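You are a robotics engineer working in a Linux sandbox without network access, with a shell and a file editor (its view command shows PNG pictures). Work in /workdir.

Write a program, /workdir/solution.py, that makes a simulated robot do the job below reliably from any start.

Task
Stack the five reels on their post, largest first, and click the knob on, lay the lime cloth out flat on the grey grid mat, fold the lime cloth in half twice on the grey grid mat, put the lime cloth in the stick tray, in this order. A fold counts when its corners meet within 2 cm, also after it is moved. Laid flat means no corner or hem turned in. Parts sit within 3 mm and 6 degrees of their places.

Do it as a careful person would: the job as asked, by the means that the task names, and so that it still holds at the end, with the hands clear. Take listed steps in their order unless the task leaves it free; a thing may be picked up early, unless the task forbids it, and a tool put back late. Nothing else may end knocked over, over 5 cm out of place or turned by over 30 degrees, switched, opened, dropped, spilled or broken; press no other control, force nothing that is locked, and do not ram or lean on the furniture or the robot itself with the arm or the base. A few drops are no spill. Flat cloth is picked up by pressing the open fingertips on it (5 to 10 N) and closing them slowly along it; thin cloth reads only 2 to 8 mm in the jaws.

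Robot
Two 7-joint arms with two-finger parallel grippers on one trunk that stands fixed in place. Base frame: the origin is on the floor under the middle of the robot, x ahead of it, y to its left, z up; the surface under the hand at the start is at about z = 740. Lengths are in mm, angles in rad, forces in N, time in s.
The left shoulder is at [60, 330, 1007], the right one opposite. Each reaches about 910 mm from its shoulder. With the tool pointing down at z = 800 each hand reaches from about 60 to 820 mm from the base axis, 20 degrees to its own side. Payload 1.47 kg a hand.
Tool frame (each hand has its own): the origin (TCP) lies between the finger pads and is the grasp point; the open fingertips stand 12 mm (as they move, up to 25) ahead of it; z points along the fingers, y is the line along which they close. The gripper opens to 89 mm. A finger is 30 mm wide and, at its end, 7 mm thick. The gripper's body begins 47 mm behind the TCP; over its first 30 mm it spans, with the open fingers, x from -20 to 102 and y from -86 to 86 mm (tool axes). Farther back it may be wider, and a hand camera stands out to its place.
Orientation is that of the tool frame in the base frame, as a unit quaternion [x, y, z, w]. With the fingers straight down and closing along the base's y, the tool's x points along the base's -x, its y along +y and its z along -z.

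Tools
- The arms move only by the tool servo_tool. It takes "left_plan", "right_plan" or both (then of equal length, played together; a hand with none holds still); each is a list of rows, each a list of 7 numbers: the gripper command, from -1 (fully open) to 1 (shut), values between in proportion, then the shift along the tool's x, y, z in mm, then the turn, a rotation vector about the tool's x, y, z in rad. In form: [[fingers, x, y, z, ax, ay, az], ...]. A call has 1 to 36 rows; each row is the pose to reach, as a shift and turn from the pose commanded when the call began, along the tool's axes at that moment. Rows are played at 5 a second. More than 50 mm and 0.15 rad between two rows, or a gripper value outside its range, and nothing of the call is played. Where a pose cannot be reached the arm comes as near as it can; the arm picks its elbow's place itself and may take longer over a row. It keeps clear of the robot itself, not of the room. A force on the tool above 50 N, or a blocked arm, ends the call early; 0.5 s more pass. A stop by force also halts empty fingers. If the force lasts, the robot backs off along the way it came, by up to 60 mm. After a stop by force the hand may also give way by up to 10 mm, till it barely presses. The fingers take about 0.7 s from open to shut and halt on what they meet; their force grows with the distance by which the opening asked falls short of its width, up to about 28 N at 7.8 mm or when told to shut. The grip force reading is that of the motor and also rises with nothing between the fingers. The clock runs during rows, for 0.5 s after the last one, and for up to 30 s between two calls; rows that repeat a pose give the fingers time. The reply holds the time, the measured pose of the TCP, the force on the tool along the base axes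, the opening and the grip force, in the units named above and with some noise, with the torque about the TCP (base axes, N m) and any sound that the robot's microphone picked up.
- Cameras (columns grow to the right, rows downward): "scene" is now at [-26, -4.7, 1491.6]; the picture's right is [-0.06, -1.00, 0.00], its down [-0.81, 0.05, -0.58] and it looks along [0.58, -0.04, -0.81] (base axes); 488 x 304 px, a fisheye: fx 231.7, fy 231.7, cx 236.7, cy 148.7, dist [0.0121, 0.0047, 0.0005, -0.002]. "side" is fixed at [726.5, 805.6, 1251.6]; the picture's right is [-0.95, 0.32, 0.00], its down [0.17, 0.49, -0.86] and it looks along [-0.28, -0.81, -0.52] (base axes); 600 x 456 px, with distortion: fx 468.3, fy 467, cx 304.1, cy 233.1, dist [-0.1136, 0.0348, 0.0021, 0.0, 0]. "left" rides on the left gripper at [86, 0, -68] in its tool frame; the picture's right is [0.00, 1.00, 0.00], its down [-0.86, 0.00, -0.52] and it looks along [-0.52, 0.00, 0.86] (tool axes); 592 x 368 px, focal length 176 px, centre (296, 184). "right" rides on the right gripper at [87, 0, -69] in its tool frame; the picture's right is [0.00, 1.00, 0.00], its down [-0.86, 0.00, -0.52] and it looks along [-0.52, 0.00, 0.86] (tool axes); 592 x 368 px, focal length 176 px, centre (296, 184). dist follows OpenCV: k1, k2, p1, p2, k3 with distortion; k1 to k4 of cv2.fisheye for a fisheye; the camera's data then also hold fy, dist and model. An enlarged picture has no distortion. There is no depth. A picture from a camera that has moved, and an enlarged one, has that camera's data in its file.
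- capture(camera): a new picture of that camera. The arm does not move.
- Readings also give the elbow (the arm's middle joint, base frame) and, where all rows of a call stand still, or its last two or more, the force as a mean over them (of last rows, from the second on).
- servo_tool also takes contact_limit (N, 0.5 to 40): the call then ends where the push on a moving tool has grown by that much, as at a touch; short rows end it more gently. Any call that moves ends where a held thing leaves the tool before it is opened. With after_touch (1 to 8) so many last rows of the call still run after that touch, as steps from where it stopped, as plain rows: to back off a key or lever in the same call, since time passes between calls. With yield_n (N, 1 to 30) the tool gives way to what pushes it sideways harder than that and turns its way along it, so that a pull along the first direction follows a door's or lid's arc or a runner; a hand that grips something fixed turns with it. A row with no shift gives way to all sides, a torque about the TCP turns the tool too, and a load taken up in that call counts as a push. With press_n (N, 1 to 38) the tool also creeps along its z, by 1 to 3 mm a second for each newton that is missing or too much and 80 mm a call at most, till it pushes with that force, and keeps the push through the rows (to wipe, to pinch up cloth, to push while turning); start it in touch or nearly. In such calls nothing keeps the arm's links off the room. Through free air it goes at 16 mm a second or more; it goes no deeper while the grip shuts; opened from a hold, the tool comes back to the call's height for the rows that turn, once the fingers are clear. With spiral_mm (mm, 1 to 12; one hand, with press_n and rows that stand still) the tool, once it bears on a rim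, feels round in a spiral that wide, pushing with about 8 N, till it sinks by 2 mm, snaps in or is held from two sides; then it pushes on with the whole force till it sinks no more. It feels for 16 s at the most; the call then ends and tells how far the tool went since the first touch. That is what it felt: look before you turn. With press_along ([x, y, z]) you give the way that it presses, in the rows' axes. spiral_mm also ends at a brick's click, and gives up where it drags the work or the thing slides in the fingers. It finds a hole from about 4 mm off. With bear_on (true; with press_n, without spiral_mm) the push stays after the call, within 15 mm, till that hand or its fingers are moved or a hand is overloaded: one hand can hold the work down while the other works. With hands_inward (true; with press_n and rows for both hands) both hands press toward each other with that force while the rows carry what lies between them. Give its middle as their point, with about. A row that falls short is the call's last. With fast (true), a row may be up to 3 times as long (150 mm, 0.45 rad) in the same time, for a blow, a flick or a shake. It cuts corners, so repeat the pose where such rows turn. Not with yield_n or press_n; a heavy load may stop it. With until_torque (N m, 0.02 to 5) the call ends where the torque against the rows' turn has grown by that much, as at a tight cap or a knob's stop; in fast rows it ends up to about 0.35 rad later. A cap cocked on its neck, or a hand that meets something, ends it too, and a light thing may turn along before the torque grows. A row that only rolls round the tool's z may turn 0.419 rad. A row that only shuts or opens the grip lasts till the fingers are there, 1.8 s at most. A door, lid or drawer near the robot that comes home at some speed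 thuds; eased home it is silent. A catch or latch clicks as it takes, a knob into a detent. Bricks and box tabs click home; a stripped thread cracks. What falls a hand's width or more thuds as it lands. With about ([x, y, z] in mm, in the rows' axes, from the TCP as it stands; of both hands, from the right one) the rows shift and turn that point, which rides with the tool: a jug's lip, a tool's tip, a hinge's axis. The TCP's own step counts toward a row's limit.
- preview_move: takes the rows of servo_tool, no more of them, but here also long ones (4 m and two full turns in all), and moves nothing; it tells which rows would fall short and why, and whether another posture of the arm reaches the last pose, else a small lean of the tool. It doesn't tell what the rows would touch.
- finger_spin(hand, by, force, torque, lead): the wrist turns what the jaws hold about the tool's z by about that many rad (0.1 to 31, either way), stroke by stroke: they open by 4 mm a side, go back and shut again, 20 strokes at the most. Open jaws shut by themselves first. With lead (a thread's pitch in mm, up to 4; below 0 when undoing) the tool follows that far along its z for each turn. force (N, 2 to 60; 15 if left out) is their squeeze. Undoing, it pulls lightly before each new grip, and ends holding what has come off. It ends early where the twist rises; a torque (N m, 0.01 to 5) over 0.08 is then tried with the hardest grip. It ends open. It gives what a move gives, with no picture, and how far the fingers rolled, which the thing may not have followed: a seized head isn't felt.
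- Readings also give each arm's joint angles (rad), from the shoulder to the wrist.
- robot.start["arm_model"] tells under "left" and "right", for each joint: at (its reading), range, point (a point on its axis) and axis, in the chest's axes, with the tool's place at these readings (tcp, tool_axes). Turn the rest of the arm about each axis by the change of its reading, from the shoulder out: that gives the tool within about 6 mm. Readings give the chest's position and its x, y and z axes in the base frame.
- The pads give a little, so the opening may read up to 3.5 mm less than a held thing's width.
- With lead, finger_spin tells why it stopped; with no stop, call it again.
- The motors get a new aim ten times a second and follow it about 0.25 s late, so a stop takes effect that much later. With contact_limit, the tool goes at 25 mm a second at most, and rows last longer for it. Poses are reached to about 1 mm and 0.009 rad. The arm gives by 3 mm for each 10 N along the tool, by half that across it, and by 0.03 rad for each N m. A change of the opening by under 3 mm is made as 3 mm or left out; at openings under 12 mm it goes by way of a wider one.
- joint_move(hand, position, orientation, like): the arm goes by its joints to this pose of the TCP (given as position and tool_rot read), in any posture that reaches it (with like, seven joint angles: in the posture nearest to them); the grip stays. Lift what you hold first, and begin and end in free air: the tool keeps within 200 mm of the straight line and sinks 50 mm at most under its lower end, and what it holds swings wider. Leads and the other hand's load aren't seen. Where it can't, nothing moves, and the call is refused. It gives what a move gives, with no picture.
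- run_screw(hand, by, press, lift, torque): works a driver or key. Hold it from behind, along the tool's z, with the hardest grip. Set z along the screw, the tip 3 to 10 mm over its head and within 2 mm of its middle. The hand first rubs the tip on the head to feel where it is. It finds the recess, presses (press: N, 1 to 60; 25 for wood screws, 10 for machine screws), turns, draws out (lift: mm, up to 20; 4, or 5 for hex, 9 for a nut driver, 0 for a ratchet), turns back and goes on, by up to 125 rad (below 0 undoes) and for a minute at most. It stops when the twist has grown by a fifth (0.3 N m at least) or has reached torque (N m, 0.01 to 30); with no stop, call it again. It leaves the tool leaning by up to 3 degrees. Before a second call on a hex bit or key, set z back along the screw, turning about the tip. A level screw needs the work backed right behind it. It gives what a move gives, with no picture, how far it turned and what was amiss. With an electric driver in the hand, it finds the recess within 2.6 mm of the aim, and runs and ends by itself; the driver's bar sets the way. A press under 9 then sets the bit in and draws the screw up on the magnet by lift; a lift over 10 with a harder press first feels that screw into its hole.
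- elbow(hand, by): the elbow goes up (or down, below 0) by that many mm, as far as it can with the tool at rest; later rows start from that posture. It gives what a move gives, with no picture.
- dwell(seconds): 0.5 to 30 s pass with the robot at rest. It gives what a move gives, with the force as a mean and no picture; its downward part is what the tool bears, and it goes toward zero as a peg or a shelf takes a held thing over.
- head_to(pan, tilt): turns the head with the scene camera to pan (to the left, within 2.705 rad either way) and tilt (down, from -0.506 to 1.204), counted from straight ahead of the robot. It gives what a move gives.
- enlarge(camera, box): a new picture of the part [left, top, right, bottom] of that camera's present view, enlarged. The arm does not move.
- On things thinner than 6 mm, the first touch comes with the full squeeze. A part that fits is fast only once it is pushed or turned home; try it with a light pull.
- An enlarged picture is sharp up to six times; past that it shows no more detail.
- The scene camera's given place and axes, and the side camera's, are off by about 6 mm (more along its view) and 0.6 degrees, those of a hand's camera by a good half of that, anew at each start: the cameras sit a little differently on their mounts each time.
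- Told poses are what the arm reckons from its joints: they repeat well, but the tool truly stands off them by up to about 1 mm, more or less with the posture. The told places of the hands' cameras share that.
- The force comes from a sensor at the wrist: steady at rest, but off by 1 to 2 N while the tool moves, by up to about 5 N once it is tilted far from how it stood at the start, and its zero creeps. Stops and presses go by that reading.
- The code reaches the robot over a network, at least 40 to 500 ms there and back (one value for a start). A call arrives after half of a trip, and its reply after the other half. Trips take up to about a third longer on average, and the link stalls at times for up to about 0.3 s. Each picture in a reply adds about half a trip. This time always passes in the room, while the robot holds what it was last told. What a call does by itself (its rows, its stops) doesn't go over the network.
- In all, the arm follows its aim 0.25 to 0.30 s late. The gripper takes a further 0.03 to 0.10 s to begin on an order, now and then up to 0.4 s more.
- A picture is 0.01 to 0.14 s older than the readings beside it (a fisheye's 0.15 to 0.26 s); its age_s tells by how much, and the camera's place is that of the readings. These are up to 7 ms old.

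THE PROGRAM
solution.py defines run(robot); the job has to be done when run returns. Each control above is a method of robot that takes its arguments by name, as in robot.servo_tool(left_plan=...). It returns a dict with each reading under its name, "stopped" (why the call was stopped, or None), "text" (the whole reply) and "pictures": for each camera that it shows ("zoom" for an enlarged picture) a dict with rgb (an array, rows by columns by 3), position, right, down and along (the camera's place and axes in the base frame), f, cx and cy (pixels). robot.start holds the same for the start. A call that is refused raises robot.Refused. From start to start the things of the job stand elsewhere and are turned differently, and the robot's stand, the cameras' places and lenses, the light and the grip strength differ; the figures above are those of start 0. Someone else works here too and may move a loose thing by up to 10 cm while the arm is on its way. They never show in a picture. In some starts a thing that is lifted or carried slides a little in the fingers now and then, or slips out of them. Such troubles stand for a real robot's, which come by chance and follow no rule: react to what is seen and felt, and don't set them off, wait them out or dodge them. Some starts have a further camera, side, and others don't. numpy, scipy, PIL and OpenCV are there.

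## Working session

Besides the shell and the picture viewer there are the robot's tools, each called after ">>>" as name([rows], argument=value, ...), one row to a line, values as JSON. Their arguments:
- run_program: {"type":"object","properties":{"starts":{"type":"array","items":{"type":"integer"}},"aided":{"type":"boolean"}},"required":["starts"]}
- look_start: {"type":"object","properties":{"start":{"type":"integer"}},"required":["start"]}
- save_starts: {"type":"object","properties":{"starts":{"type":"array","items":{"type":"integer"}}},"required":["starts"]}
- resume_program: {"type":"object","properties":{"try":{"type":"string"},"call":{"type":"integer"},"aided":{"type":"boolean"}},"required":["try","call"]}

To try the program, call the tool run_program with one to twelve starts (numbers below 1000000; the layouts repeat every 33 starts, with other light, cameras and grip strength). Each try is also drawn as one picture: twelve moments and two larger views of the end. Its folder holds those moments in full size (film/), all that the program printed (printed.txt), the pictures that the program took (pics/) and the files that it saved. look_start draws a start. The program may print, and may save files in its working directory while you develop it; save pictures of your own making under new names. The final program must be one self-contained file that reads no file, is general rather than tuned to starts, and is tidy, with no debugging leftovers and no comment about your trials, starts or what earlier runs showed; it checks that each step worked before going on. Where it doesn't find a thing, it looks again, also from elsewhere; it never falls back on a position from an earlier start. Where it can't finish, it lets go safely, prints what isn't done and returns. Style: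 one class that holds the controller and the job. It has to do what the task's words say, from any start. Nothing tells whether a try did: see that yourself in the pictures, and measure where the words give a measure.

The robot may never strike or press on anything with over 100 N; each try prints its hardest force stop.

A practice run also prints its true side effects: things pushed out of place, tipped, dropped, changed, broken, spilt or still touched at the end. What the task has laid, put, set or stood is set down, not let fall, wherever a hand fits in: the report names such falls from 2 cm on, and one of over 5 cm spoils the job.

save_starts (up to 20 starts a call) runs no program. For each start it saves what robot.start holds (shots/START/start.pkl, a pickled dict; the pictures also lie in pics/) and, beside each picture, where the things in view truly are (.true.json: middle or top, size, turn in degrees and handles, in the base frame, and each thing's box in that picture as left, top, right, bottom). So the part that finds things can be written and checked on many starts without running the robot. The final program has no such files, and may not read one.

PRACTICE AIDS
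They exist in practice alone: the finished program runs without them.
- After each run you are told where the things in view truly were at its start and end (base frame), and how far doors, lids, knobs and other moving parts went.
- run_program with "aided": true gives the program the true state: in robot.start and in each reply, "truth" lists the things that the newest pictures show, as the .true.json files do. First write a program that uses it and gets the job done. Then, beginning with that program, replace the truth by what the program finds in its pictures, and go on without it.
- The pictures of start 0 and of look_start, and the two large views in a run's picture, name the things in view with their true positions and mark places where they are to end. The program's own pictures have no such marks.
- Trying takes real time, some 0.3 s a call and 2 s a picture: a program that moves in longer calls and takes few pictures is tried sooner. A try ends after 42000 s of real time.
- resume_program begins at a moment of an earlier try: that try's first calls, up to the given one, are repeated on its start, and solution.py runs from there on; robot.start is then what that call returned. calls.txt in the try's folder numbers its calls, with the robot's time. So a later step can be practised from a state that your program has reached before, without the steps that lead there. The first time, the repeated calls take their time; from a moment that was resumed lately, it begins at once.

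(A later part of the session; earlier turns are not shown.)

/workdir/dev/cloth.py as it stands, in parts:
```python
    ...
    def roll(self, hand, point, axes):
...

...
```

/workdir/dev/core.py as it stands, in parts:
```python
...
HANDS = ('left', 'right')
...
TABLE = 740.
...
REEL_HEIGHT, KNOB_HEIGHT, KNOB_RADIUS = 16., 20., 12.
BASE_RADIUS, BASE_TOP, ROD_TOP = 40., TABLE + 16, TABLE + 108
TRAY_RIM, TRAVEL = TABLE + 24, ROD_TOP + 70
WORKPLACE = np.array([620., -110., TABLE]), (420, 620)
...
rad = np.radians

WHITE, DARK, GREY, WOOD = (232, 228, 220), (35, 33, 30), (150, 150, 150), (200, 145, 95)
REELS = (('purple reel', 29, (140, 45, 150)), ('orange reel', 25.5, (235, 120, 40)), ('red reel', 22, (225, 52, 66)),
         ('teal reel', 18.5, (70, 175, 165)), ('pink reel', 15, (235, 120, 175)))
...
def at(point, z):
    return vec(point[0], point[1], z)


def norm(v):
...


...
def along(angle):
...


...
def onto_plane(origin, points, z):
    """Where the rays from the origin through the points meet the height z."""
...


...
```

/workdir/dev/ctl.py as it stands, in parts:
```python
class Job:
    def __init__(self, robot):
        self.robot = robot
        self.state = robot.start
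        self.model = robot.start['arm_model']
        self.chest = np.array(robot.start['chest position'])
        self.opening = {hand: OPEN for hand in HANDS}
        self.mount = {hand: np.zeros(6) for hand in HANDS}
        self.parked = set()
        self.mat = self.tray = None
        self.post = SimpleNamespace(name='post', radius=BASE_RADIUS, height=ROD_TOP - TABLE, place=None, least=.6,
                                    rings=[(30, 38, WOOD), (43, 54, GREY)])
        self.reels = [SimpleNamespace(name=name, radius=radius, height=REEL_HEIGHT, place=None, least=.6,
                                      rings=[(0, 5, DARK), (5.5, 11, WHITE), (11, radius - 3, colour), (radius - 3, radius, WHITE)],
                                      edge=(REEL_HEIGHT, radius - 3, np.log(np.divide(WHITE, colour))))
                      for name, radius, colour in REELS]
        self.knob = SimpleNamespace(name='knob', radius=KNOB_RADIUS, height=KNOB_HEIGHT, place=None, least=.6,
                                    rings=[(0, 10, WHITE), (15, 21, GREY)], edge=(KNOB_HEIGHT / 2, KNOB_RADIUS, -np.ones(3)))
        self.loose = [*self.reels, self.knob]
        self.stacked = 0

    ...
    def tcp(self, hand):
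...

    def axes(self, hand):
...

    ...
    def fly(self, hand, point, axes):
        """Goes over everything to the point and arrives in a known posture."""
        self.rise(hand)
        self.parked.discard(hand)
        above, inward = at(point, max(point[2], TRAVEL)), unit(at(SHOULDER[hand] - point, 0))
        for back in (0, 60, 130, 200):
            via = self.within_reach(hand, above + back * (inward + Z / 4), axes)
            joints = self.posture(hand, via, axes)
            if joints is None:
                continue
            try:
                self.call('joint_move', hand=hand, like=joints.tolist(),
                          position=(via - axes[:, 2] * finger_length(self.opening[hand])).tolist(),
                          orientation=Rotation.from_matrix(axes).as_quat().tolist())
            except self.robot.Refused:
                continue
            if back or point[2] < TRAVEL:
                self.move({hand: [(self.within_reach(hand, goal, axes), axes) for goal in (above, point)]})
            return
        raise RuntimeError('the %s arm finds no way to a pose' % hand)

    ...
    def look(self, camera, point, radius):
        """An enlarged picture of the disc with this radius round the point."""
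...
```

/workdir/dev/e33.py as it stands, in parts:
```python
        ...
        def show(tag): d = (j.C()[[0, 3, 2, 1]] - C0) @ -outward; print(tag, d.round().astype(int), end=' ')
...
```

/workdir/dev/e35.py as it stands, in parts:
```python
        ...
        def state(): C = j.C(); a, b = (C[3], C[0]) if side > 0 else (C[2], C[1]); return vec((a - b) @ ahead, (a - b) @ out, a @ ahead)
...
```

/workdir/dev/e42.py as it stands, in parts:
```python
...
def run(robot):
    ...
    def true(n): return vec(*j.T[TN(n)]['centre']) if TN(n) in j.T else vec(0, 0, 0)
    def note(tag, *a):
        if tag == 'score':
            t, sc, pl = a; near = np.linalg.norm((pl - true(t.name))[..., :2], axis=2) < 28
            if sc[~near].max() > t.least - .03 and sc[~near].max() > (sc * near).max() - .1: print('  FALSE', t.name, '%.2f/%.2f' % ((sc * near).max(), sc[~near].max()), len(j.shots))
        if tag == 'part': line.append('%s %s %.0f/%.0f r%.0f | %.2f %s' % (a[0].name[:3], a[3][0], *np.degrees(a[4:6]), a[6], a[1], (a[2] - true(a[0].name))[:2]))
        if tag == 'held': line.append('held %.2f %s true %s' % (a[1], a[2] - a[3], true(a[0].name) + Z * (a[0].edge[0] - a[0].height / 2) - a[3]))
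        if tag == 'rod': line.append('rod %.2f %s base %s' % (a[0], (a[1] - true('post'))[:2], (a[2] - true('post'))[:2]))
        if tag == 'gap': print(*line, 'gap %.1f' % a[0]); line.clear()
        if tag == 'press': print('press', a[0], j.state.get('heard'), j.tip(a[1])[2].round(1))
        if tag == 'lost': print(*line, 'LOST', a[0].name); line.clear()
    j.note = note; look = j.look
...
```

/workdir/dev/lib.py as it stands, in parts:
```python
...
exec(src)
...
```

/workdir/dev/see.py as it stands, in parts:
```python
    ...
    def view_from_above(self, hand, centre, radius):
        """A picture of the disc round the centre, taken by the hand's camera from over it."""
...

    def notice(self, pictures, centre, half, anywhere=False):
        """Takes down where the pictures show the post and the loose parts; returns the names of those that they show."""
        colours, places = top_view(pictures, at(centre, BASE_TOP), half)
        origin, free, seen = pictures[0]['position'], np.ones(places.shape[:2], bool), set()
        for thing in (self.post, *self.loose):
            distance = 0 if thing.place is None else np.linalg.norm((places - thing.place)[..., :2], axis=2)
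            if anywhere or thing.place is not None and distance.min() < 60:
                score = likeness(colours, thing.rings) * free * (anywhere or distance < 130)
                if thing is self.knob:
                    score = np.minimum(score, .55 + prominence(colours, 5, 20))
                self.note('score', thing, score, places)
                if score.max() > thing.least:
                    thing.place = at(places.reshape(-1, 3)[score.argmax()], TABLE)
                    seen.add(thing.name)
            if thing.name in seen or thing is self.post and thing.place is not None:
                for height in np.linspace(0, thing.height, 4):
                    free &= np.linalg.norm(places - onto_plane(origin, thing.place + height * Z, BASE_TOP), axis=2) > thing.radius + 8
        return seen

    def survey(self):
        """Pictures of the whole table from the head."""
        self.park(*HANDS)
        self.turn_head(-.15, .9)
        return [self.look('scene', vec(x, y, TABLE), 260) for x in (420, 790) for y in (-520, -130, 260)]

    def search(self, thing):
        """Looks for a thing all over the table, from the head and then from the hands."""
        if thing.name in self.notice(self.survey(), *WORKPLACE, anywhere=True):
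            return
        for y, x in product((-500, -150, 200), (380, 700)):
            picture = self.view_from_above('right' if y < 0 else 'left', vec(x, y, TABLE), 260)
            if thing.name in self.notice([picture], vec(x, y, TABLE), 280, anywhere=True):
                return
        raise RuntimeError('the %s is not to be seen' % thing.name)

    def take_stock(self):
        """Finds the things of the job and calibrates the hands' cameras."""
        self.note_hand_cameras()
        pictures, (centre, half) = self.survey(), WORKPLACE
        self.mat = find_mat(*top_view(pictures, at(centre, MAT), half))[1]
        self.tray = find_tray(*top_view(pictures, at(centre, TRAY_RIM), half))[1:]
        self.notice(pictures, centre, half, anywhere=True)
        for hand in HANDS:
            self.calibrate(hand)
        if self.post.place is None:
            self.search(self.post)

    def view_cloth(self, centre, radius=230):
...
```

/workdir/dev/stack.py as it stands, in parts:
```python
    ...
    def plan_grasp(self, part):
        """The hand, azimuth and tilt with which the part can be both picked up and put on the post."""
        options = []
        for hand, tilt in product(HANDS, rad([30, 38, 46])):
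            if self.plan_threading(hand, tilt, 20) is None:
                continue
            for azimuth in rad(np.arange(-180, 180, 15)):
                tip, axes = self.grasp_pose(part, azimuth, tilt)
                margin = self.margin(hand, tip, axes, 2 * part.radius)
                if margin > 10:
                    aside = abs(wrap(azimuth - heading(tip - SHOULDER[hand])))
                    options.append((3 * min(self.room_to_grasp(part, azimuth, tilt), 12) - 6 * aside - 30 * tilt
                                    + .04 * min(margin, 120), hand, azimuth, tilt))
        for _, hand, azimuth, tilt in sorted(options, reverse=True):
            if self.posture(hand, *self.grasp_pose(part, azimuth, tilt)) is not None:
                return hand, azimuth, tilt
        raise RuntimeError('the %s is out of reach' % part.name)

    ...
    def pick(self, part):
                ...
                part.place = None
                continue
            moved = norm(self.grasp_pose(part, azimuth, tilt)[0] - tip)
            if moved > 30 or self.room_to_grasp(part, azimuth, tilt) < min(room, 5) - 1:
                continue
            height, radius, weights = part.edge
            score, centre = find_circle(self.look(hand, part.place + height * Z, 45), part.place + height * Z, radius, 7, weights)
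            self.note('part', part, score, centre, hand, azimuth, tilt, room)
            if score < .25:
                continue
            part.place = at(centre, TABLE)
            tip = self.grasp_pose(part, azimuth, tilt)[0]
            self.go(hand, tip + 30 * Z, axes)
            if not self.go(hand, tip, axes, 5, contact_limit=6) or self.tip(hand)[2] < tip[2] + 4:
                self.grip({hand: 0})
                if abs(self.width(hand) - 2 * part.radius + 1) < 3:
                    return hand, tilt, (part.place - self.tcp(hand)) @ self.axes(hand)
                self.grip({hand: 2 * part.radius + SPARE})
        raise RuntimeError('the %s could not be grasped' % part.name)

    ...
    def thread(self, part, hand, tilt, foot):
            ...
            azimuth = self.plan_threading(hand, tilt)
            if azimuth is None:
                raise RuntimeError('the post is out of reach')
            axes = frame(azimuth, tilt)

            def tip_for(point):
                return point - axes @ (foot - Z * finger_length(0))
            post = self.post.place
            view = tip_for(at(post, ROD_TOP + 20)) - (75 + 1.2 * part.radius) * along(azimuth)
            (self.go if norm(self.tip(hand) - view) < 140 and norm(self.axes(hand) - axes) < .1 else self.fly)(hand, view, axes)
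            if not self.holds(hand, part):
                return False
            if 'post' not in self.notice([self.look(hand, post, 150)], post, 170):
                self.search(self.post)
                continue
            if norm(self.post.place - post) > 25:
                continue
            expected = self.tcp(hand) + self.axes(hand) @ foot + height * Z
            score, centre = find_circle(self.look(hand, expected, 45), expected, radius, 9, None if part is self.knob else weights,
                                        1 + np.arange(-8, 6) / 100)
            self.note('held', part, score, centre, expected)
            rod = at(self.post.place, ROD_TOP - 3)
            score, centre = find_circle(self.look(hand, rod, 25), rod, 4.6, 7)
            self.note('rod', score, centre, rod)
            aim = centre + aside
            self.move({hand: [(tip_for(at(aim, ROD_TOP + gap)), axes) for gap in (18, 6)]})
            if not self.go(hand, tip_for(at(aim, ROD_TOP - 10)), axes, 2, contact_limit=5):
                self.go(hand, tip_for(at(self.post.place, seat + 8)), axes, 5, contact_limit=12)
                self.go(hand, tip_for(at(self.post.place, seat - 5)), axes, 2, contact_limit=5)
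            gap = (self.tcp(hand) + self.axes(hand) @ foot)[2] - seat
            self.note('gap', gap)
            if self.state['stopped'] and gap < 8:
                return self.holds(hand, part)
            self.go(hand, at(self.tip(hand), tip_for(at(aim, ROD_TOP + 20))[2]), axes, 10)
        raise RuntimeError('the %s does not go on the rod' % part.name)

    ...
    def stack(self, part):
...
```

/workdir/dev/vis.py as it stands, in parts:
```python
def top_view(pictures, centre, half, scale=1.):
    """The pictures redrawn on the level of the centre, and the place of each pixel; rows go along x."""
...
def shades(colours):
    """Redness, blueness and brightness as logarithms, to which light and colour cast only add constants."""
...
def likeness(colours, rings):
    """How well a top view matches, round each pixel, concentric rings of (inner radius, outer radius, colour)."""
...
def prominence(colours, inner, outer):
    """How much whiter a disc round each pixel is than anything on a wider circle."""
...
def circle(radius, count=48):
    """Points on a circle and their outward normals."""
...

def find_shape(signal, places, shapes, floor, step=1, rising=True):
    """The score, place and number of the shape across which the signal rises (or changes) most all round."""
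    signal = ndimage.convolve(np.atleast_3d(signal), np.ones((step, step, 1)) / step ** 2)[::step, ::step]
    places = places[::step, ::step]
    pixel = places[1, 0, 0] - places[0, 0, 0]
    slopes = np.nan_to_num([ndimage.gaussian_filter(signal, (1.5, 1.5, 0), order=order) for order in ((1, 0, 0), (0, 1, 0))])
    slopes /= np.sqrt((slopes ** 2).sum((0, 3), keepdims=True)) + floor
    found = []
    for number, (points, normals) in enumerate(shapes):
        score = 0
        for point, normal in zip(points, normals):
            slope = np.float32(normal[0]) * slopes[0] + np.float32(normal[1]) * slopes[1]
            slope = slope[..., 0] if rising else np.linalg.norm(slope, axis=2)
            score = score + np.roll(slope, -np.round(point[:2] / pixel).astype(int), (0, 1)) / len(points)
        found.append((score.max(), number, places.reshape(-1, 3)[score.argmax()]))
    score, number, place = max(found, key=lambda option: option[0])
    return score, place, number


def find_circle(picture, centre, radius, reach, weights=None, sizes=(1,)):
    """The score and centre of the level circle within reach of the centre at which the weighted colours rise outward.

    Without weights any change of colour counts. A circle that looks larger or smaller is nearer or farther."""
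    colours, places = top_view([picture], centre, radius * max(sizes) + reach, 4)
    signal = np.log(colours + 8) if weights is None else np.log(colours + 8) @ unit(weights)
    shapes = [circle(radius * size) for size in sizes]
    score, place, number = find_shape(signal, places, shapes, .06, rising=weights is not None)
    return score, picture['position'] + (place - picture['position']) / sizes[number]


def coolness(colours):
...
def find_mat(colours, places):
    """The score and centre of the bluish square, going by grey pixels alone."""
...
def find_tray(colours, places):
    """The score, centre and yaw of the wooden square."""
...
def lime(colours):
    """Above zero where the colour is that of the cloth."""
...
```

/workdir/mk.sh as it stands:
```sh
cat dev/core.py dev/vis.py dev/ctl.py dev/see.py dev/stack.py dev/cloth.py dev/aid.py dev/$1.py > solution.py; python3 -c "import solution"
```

View /workdir/pics/m.png

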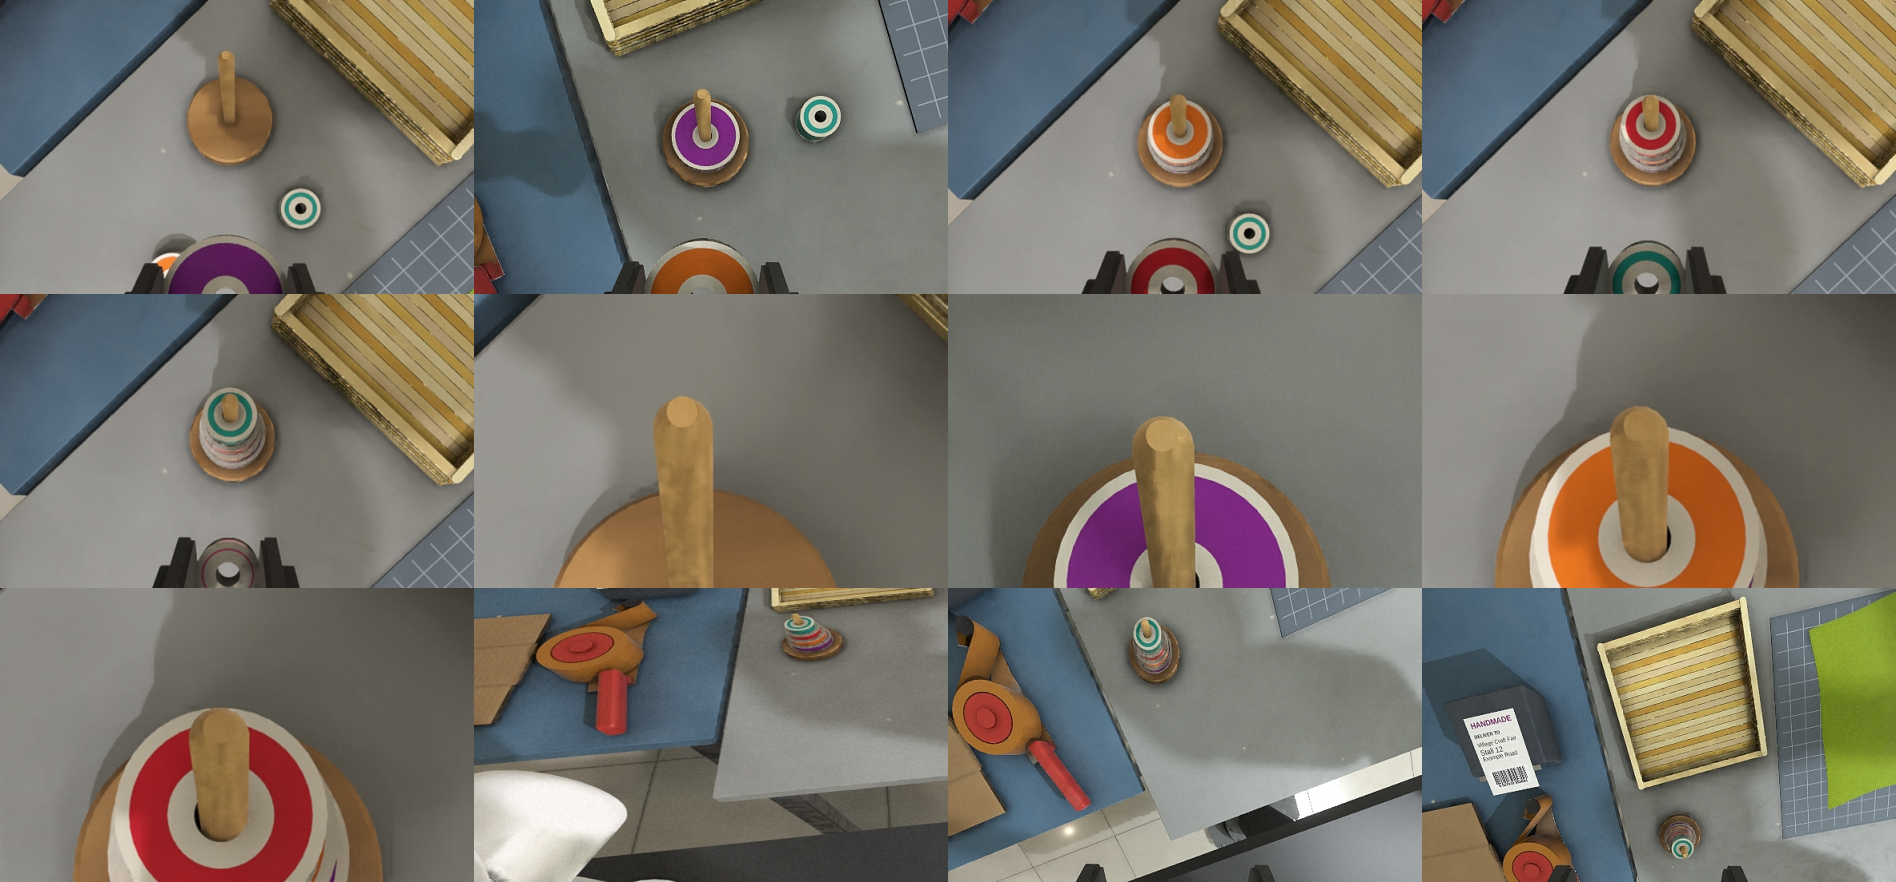

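```bash
cd /workdir && cat > dev/t.py <<'E'
exec(open('/workdir/dev/lib.py').read())
def score_map(signal, shape, blur, floor):
    slopes = np.nan_to_num([ndimage.gaussian_filter(signal, blur, order=o) for o in ((1, 0), (0, 1))]); slopes /= np.hypot(*slopes) + floor
    return sum(np.roll(np.tensordot(n[:2].astype(np.float32), slopes, 1), -np.round(p[:2]).astype(int), (0, 1)) for p, n in zip(*shape)) / len(shape[0])
def rim(colours):
    return score_map(np.where(lime(colours)>0,0,np.clip(coolness(colours),-.6,.1)), circle(39.5,32), 2.5, .03)
res=[]
for d in sorted(glob.glob('/workdir/runs/059_*'))+sorted(glob.glob('/workdir/runs/058_*')):
    S=pickle.load(open(d+'/shots.pkl','rb')); out=[]; i=0
    while i<len(S):
        x=S[i]
        if x['cam']=='scene' and x['tag'] in (260,'survey'): pics=[y['pic'] for y in S[i:i+6]]; i+=5; x=S[i]; c,h=WORKPLACE; k='H'
        elif x['tag'] in (150,260) and i>17 and d[-11:-8]=='059': pics=[x['pic']]; c,h=x['at'],x['tag']+20; k='' if x['tag']==150 else 's'
        else: i+=1; continue
        i+=1; t=at(x['T']['ribbon post']['centre'],750); col,pl=top_view(pics,at(c,750),h); sc=rim(col); near=np.linalg.norm(pl-t,axis=2)<25
        j=np.argmax(sc*near); out.append('%s%.2f/%.2f'%(k,(sc*near).max(),sc[~near].max())+(str((pl.reshape(-1,3)[j]-t)[:2].astype(int)) if k=='' else ''))
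    print(d[-11:],*out)
E
python3 dev/t.py
```

```text
059_start20 H0.49/0.29 0.57/0.14[5 1] 0.57/0.14[4 1] 0.57/0.15[5 1] 0.57/0.15[6 1] 0.57/0.14[6 1] 0.56/0.14[6 0] 0.56/0.14[6 1] 0.55/0.14[5 0]
059_start22 H0.53/0.28 0.68/0.23[2 3] 0.68/0.23[2 2] 0.68/0.22[2 3] 0.68/0.22[2 2] 0.68/0.22[2 2] 0.68/0.22[2 3] 0.68/0.22[1 2] 0.68/0.22[2 2]
059_start28 H0.62/0.28 0.64/0.19[0 0] 0.68/0.22[0 0] 0.68/0.22[ 0 -1] 0.68/0.22[ 0 -1] 0.61/0.28[2 1] 0.64/0.56[0 0]
059_start31 H0.50/0.42 0.63/0.16[0 0] 0.61/0.26[ 1 -1] 0.62/0.29[1 1] 0.64/0.18[0 0] 0.53/0.16[-1  0] H0.49/0.47 s0.00/0.17 s0.00/0.26 s-0.00/0.18 s-0.00/0.24 s0.52/0.22 s0.53/0.28
/058_start1 H0.61/0.26
058_start16 H0.45/0.31
/058_start2 H0.54/0.30
058_start22 H0.53/0.28
058_start23 H0.47/0.26
058_start30 H0.64/0.28
/058_start4 H0.53/0.26
/058_start6 H0.42/0.26
/058_start7 H0.57/0.32
```

```bash
cd /workdir && python3 - <<'E'
s=open('dev/t.py').read()
s=s.replace("    return score_map(np.where(lime(colours)>0,0,np.clip(coolness(colours),-.6,.1)), circle(39.5,32), 2.5, .03)","""    ch=shades(colours)[...,:2]; ch=ch-np.median(ch[np.abs(ch).max(2)<.25],0)
    return score_map(np.minimum(np.linalg.norm(ch-[.29,-.42],axis=2),.35), circle(39.5,32), 2.5, .02)""")
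open('dev/t.py','w').write(s)
E
python3 dev/t.py | cut -c1-230
```

```text
059_start20 H0.54/0.19 0.65/0.13[5 1] 0.64/0.14[4 1] 0.64/0.14[6 1] 0.64/0.14[6 1] 0.64/0.13[6 1] 0.64/0.14[6 1] 0.64/0.14[6 1] 0.64/0.14[6 1]
059_start22 H0.57/0.19 0.66/0.13[2 2] 0.66/0.13[2 2] 0.66/0.13[2 3] 0.66/0.13[2 2] 0.65/0.13[2 2] 0.66/0.13[2 3] 0.66/0.12[1 2] 0.66/0.13[2 2]
059_start28 H0.60/0.17 0.62/0.11[0 0] 0.64/0.11[0 0] 0.64/0.11[ 0 -1] 0.64/0.11[1 0] 0.55/0.14[1 1] 0.47/0.15[1 1]
059_start31 H0.57/0.38 0.66/0.13[0 0] 0.57/0.14[ 1 -1] 0.56/0.14[1 1] 0.54/0.12[1 1] 0.55/0.12[0 1] H0.41/0.33 s0.00/0.00 s0.00/0.14 s0.00/0.00 s0.00/0.20 s0.50/0.18 s0.50/0.21
/058_start1 H0.65/0.18
058_start16 H0.55/0.28
/058_start2 H0.60/0.18
058_start22 H0.57/0.19
058_start23 H0.55/0.20
058_start30 H0.62/0.18
/058_start4 H0.62/0.20
/058_start6 H0.59/0.18
/058_start7 H0.60/0.21
```

```bash
cd /workdir && python3 - <<'E'
s=open('dev/vis.py').read()
a=s.index('def find_shape'); b=s.index('def find_circle')
s=s[:a]+'''def edge_scores(signal, shapes, pixel, blur, floor):
    """For each shape, laid round each pixel: how surely the signal rises across it (or, with several channels, changes)."""
    signal = np.atleast_3d(signal)
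    slopes = np.nan_to_num([ndimage.gaussian_filter(signal, (blur, blur, 0), order=order) for order in ((1, 0, 0), (0, 1, 0))])
    slopes /= np.sqrt((slopes ** 2).sum((0, 3), keepdims=True)) + floor
    scores = np.zeros((len(shapes), *signal.shape[:2]), np.float32)
    for score, (points, normals) in zip(scores, shapes):
        for point, normal in zip(points, np.float32(normals)):
            slope = normal[0] * slopes[0] + normal[1] * slopes[1]
            slope = slope[..., 0] if signal.shape[2] == 1 else np.linalg.norm(slope, axis=2)
            score += np.roll(slope, -np.round(point[:2] / pixel).astype(int), (0, 1)) / len(points)
    return scores


def find_shape(signal, places, shapes, floor, step=1):
    """The best edge score of any of the shapes, with its place and the shape's number."""
    signal = ndimage.convolve(np.atleast_3d(signal), np.ones((step, step, 1)) / step ** 2)[::step, ::step]
    scores = edge_scores(signal, shapes, places[step, 0, 0] - places[0, 0, 0], 1.5, floor)
    number, row, column = np.unravel_index(scores.argmax(), scores.shape)
    return scores.max(), places[row * step, column * step], number


def wooden_rim(colours):
    """How surely the rim of the post's base runs round each pixel."""
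    hues = shades(colours)[..., :2]
    hues = hues - np.median(hues[np.abs(hues).max(2) < .25], 0) - shades(WOOD)[:2]
    return edge_scores(np.minimum(np.linalg.norm(hues, axis=2), .35), [circle(BASE_RADIUS, 32)], 1, 2.5, .02)[0]


'''+s[b:]
s=s.replace("shapes, .06, rising=weights is not None)","shapes, .06)")
open('dev/vis.py','w').write(s)
s=open('dev/core.py').read().replace("(200, 145, 95)","(196, 145, 92)"); open('dev/core.py','w').write(s)

s=open('dev/ctl.py').read()
a=s.index("        self.post = SimpleNamespace"); b=s.index("        self.loose =")
s=s[:a]+'''        self.post = SimpleNamespace(name='post', radius=BASE_RADIUS, height=ROD_TOP - TABLE, place=None)
        self.reels = [SimpleNamespace(name=name, radius=radius, height=REEL_HEIGHT, place=None,
                                      rings=[(0, 5, DARK), (5.5, 11, WHITE), (11, radius - 3, colour), (radius - 3, radius, WHITE)],
                                      edge=(REEL_HEIGHT, radius - 3.2, np.log(np.divide(WHITE, colour))))
                      for name, radius, colour in REELS]
        self.knob = SimpleNamespace(name='knob', radius=KNOB_RADIUS, height=KNOB_HEIGHT, place=None,
                                    rings=[(0, 10, WHITE), (15, 21, GREY)], edge=(KNOB_HEIGHT / 2, KNOB_RADIUS, -np.ones(3)))
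        self.mistaken = []
'''+s[b:]
s=s.replace("            except self.robot.Refused:\n","            except self.robot.Refused as why:\n                self.note('refused', hand, why, via, joints)\n")
open('dev/ctl.py','w').write(s)

s=open('dev/see.py').read()
a=s.index("    def notice"); b=s.index("    def survey")
s=s[:a]+'''    def notice(self, pictures, centre, half):
        """Takes down where the pictures show the post and the loose parts; returns the names of those that they show."""
        colours, places = top_view(pictures, at(centre, BASE_TOP - 1), half)

        def distance(point):
            return np.linalg.norm((places - point)[..., :2], axis=2)
        free, seen = np.ones(places.shape[:2], bool), set()
        for thing in (self.post, *self.loose):
            near = free & (thing.place is None or distance(thing.place) < 130)
            if near.any():
                score = wooden_rim(colours) + .25 if thing is self.post else likeness(colours, thing.rings)
                if thing is self.knob:
                    score = np.minimum(score, .55 + prominence(colours, 5, 20))
                for name, place in self.mistaken:
                    near &= (name != thing.name) | (distance(place) > 25)
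                self.note('score', thing, score * near, places)
                if (score * near).max() > .6:
                    thing.place = at(places.reshape(-1, 3)[(score * near).argmax()], TABLE)
                    seen.add(thing.name)
            if thing.name in seen or thing is self.post and thing.place is not None:
                for height in np.linspace(0, thing.height, 4):
                    free &= distance(onto_plane(pictures[0]['position'], thing.place + height * Z, BASE_TOP)) > thing.radius + 5
        return seen

'''+s[b:]
s=s.replace(", anywhere=True","").replace('''from the head and then from the hands."""
''','''from the head and then from the hands."""
        thing.place = None
''')
s=s.replace('''        if self.post.place is None:
            self.search(self.post)
''','''        self.mat = find_mat(*top_view([self.view_from_above('right', self.mat, 240)], self.mat, 280))[1]
        self.view_tray()
        if self.post.place is None:
            self.search(self.post)

    def view_tray(self):
        centre = self.tray[0]
        score, *tray = find_tray(*top_view([self.view_from_above('left', centre, 220)], centre, 260))
        self.note('tray', score, *tray)
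        if score < .25:
            score, *tray = find_tray(*top_view(self.survey(), at(WORKPLACE[0], TRAY_RIM), WORKPLACE[1]))
        if score < .25:
            raise RuntimeError('the tray is not to be seen')
        self.tray = tray
''')
open('dev/see.py','w').write(s)

s=open('dev/stack.py').read()
s=s.replace("product(HANDS, rad([30, 38, 46]))","product(HANDS, rad([30, 38, 46] if self.stacked else [38, 46]))")
s=s.replace("""            if score < .25:
                continue
""","""            if score < .25:
                self.mistaken.append((part.name, part.place))
                continue
""")
s=s.replace("            view = tip_for(at(post, ROD_TOP + 20)) - (75 + 1.2 * part.radius) * along(azimuth)\n","""            camera = axes @ (self.hand_view[hand]['position'] - foot)
            view = tip_for(at(post - camera, ROD_TOP + 20)) - 65 * along(azimuth)
""")
s=s.replace("""            rod = at(self.post.place, ROD_TOP - 3)
            score, centre = find_circle(self.look(hand, rod, 25), rod, 4.6, 7)
""","""            if score > .5:
                foot = (centre - height * Z - self.tcp(hand)) @ self.axes(hand)
            rod = at(self.post.place, ROD_TOP - 3)
            score, centre = find_circle(self.look(hand, rod, 25), rod, 4.6, 10)
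""").replace("aim = centre + aside","aim = (centre if score > .25 else rod) + aside").replace("at(self.post.place, seat","at(aim, seat")
open('dev/stack.py','w').write(s)
s=open('dev/e42.py').read()
s=s.replace("t.least - .03",".58").replace("        if tag == 'lost'","        if tag == 'refused': print('REFUSED', a[0], str(a[1])[:150], a[2], a[3], np.array(j.state[a[0] + '_joint angles']))\n        if tag == 'tray': print('tray %.2f' % a[0], (a[1] - j.T['stick tray_top']['top'])[:2], 'mat', (j.mat - j.T['grey grid mat_top']['top'])[:2])\n        if tag == 'lost'")
s=s.replace("line.append('held %.2f %s true %s' % (a[1], a[2] - a[3], true(a[0].name) + Z * (a[0].edge[0] - a[0].height / 2) - a[3]))","line.append('held %.2f %s err %s' % (a[1], a[2] - a[3], a[2] - true(a[0].name) - Z * (a[0].edge[0] - a[0].height / 2)))")
s=s.replace("line.append('rod %.2f %s base %s' % (a[0], (a[1] - true('post'))[:2], (a[2] - true('post'))[:2]))","line.append('rod %.2f %s' % (a[0], (a[1] - true('post'))[:2]))")
open('dev/e42.py','w').write(s)
E
sh mk.sh e42
```

```text
(no output)
```

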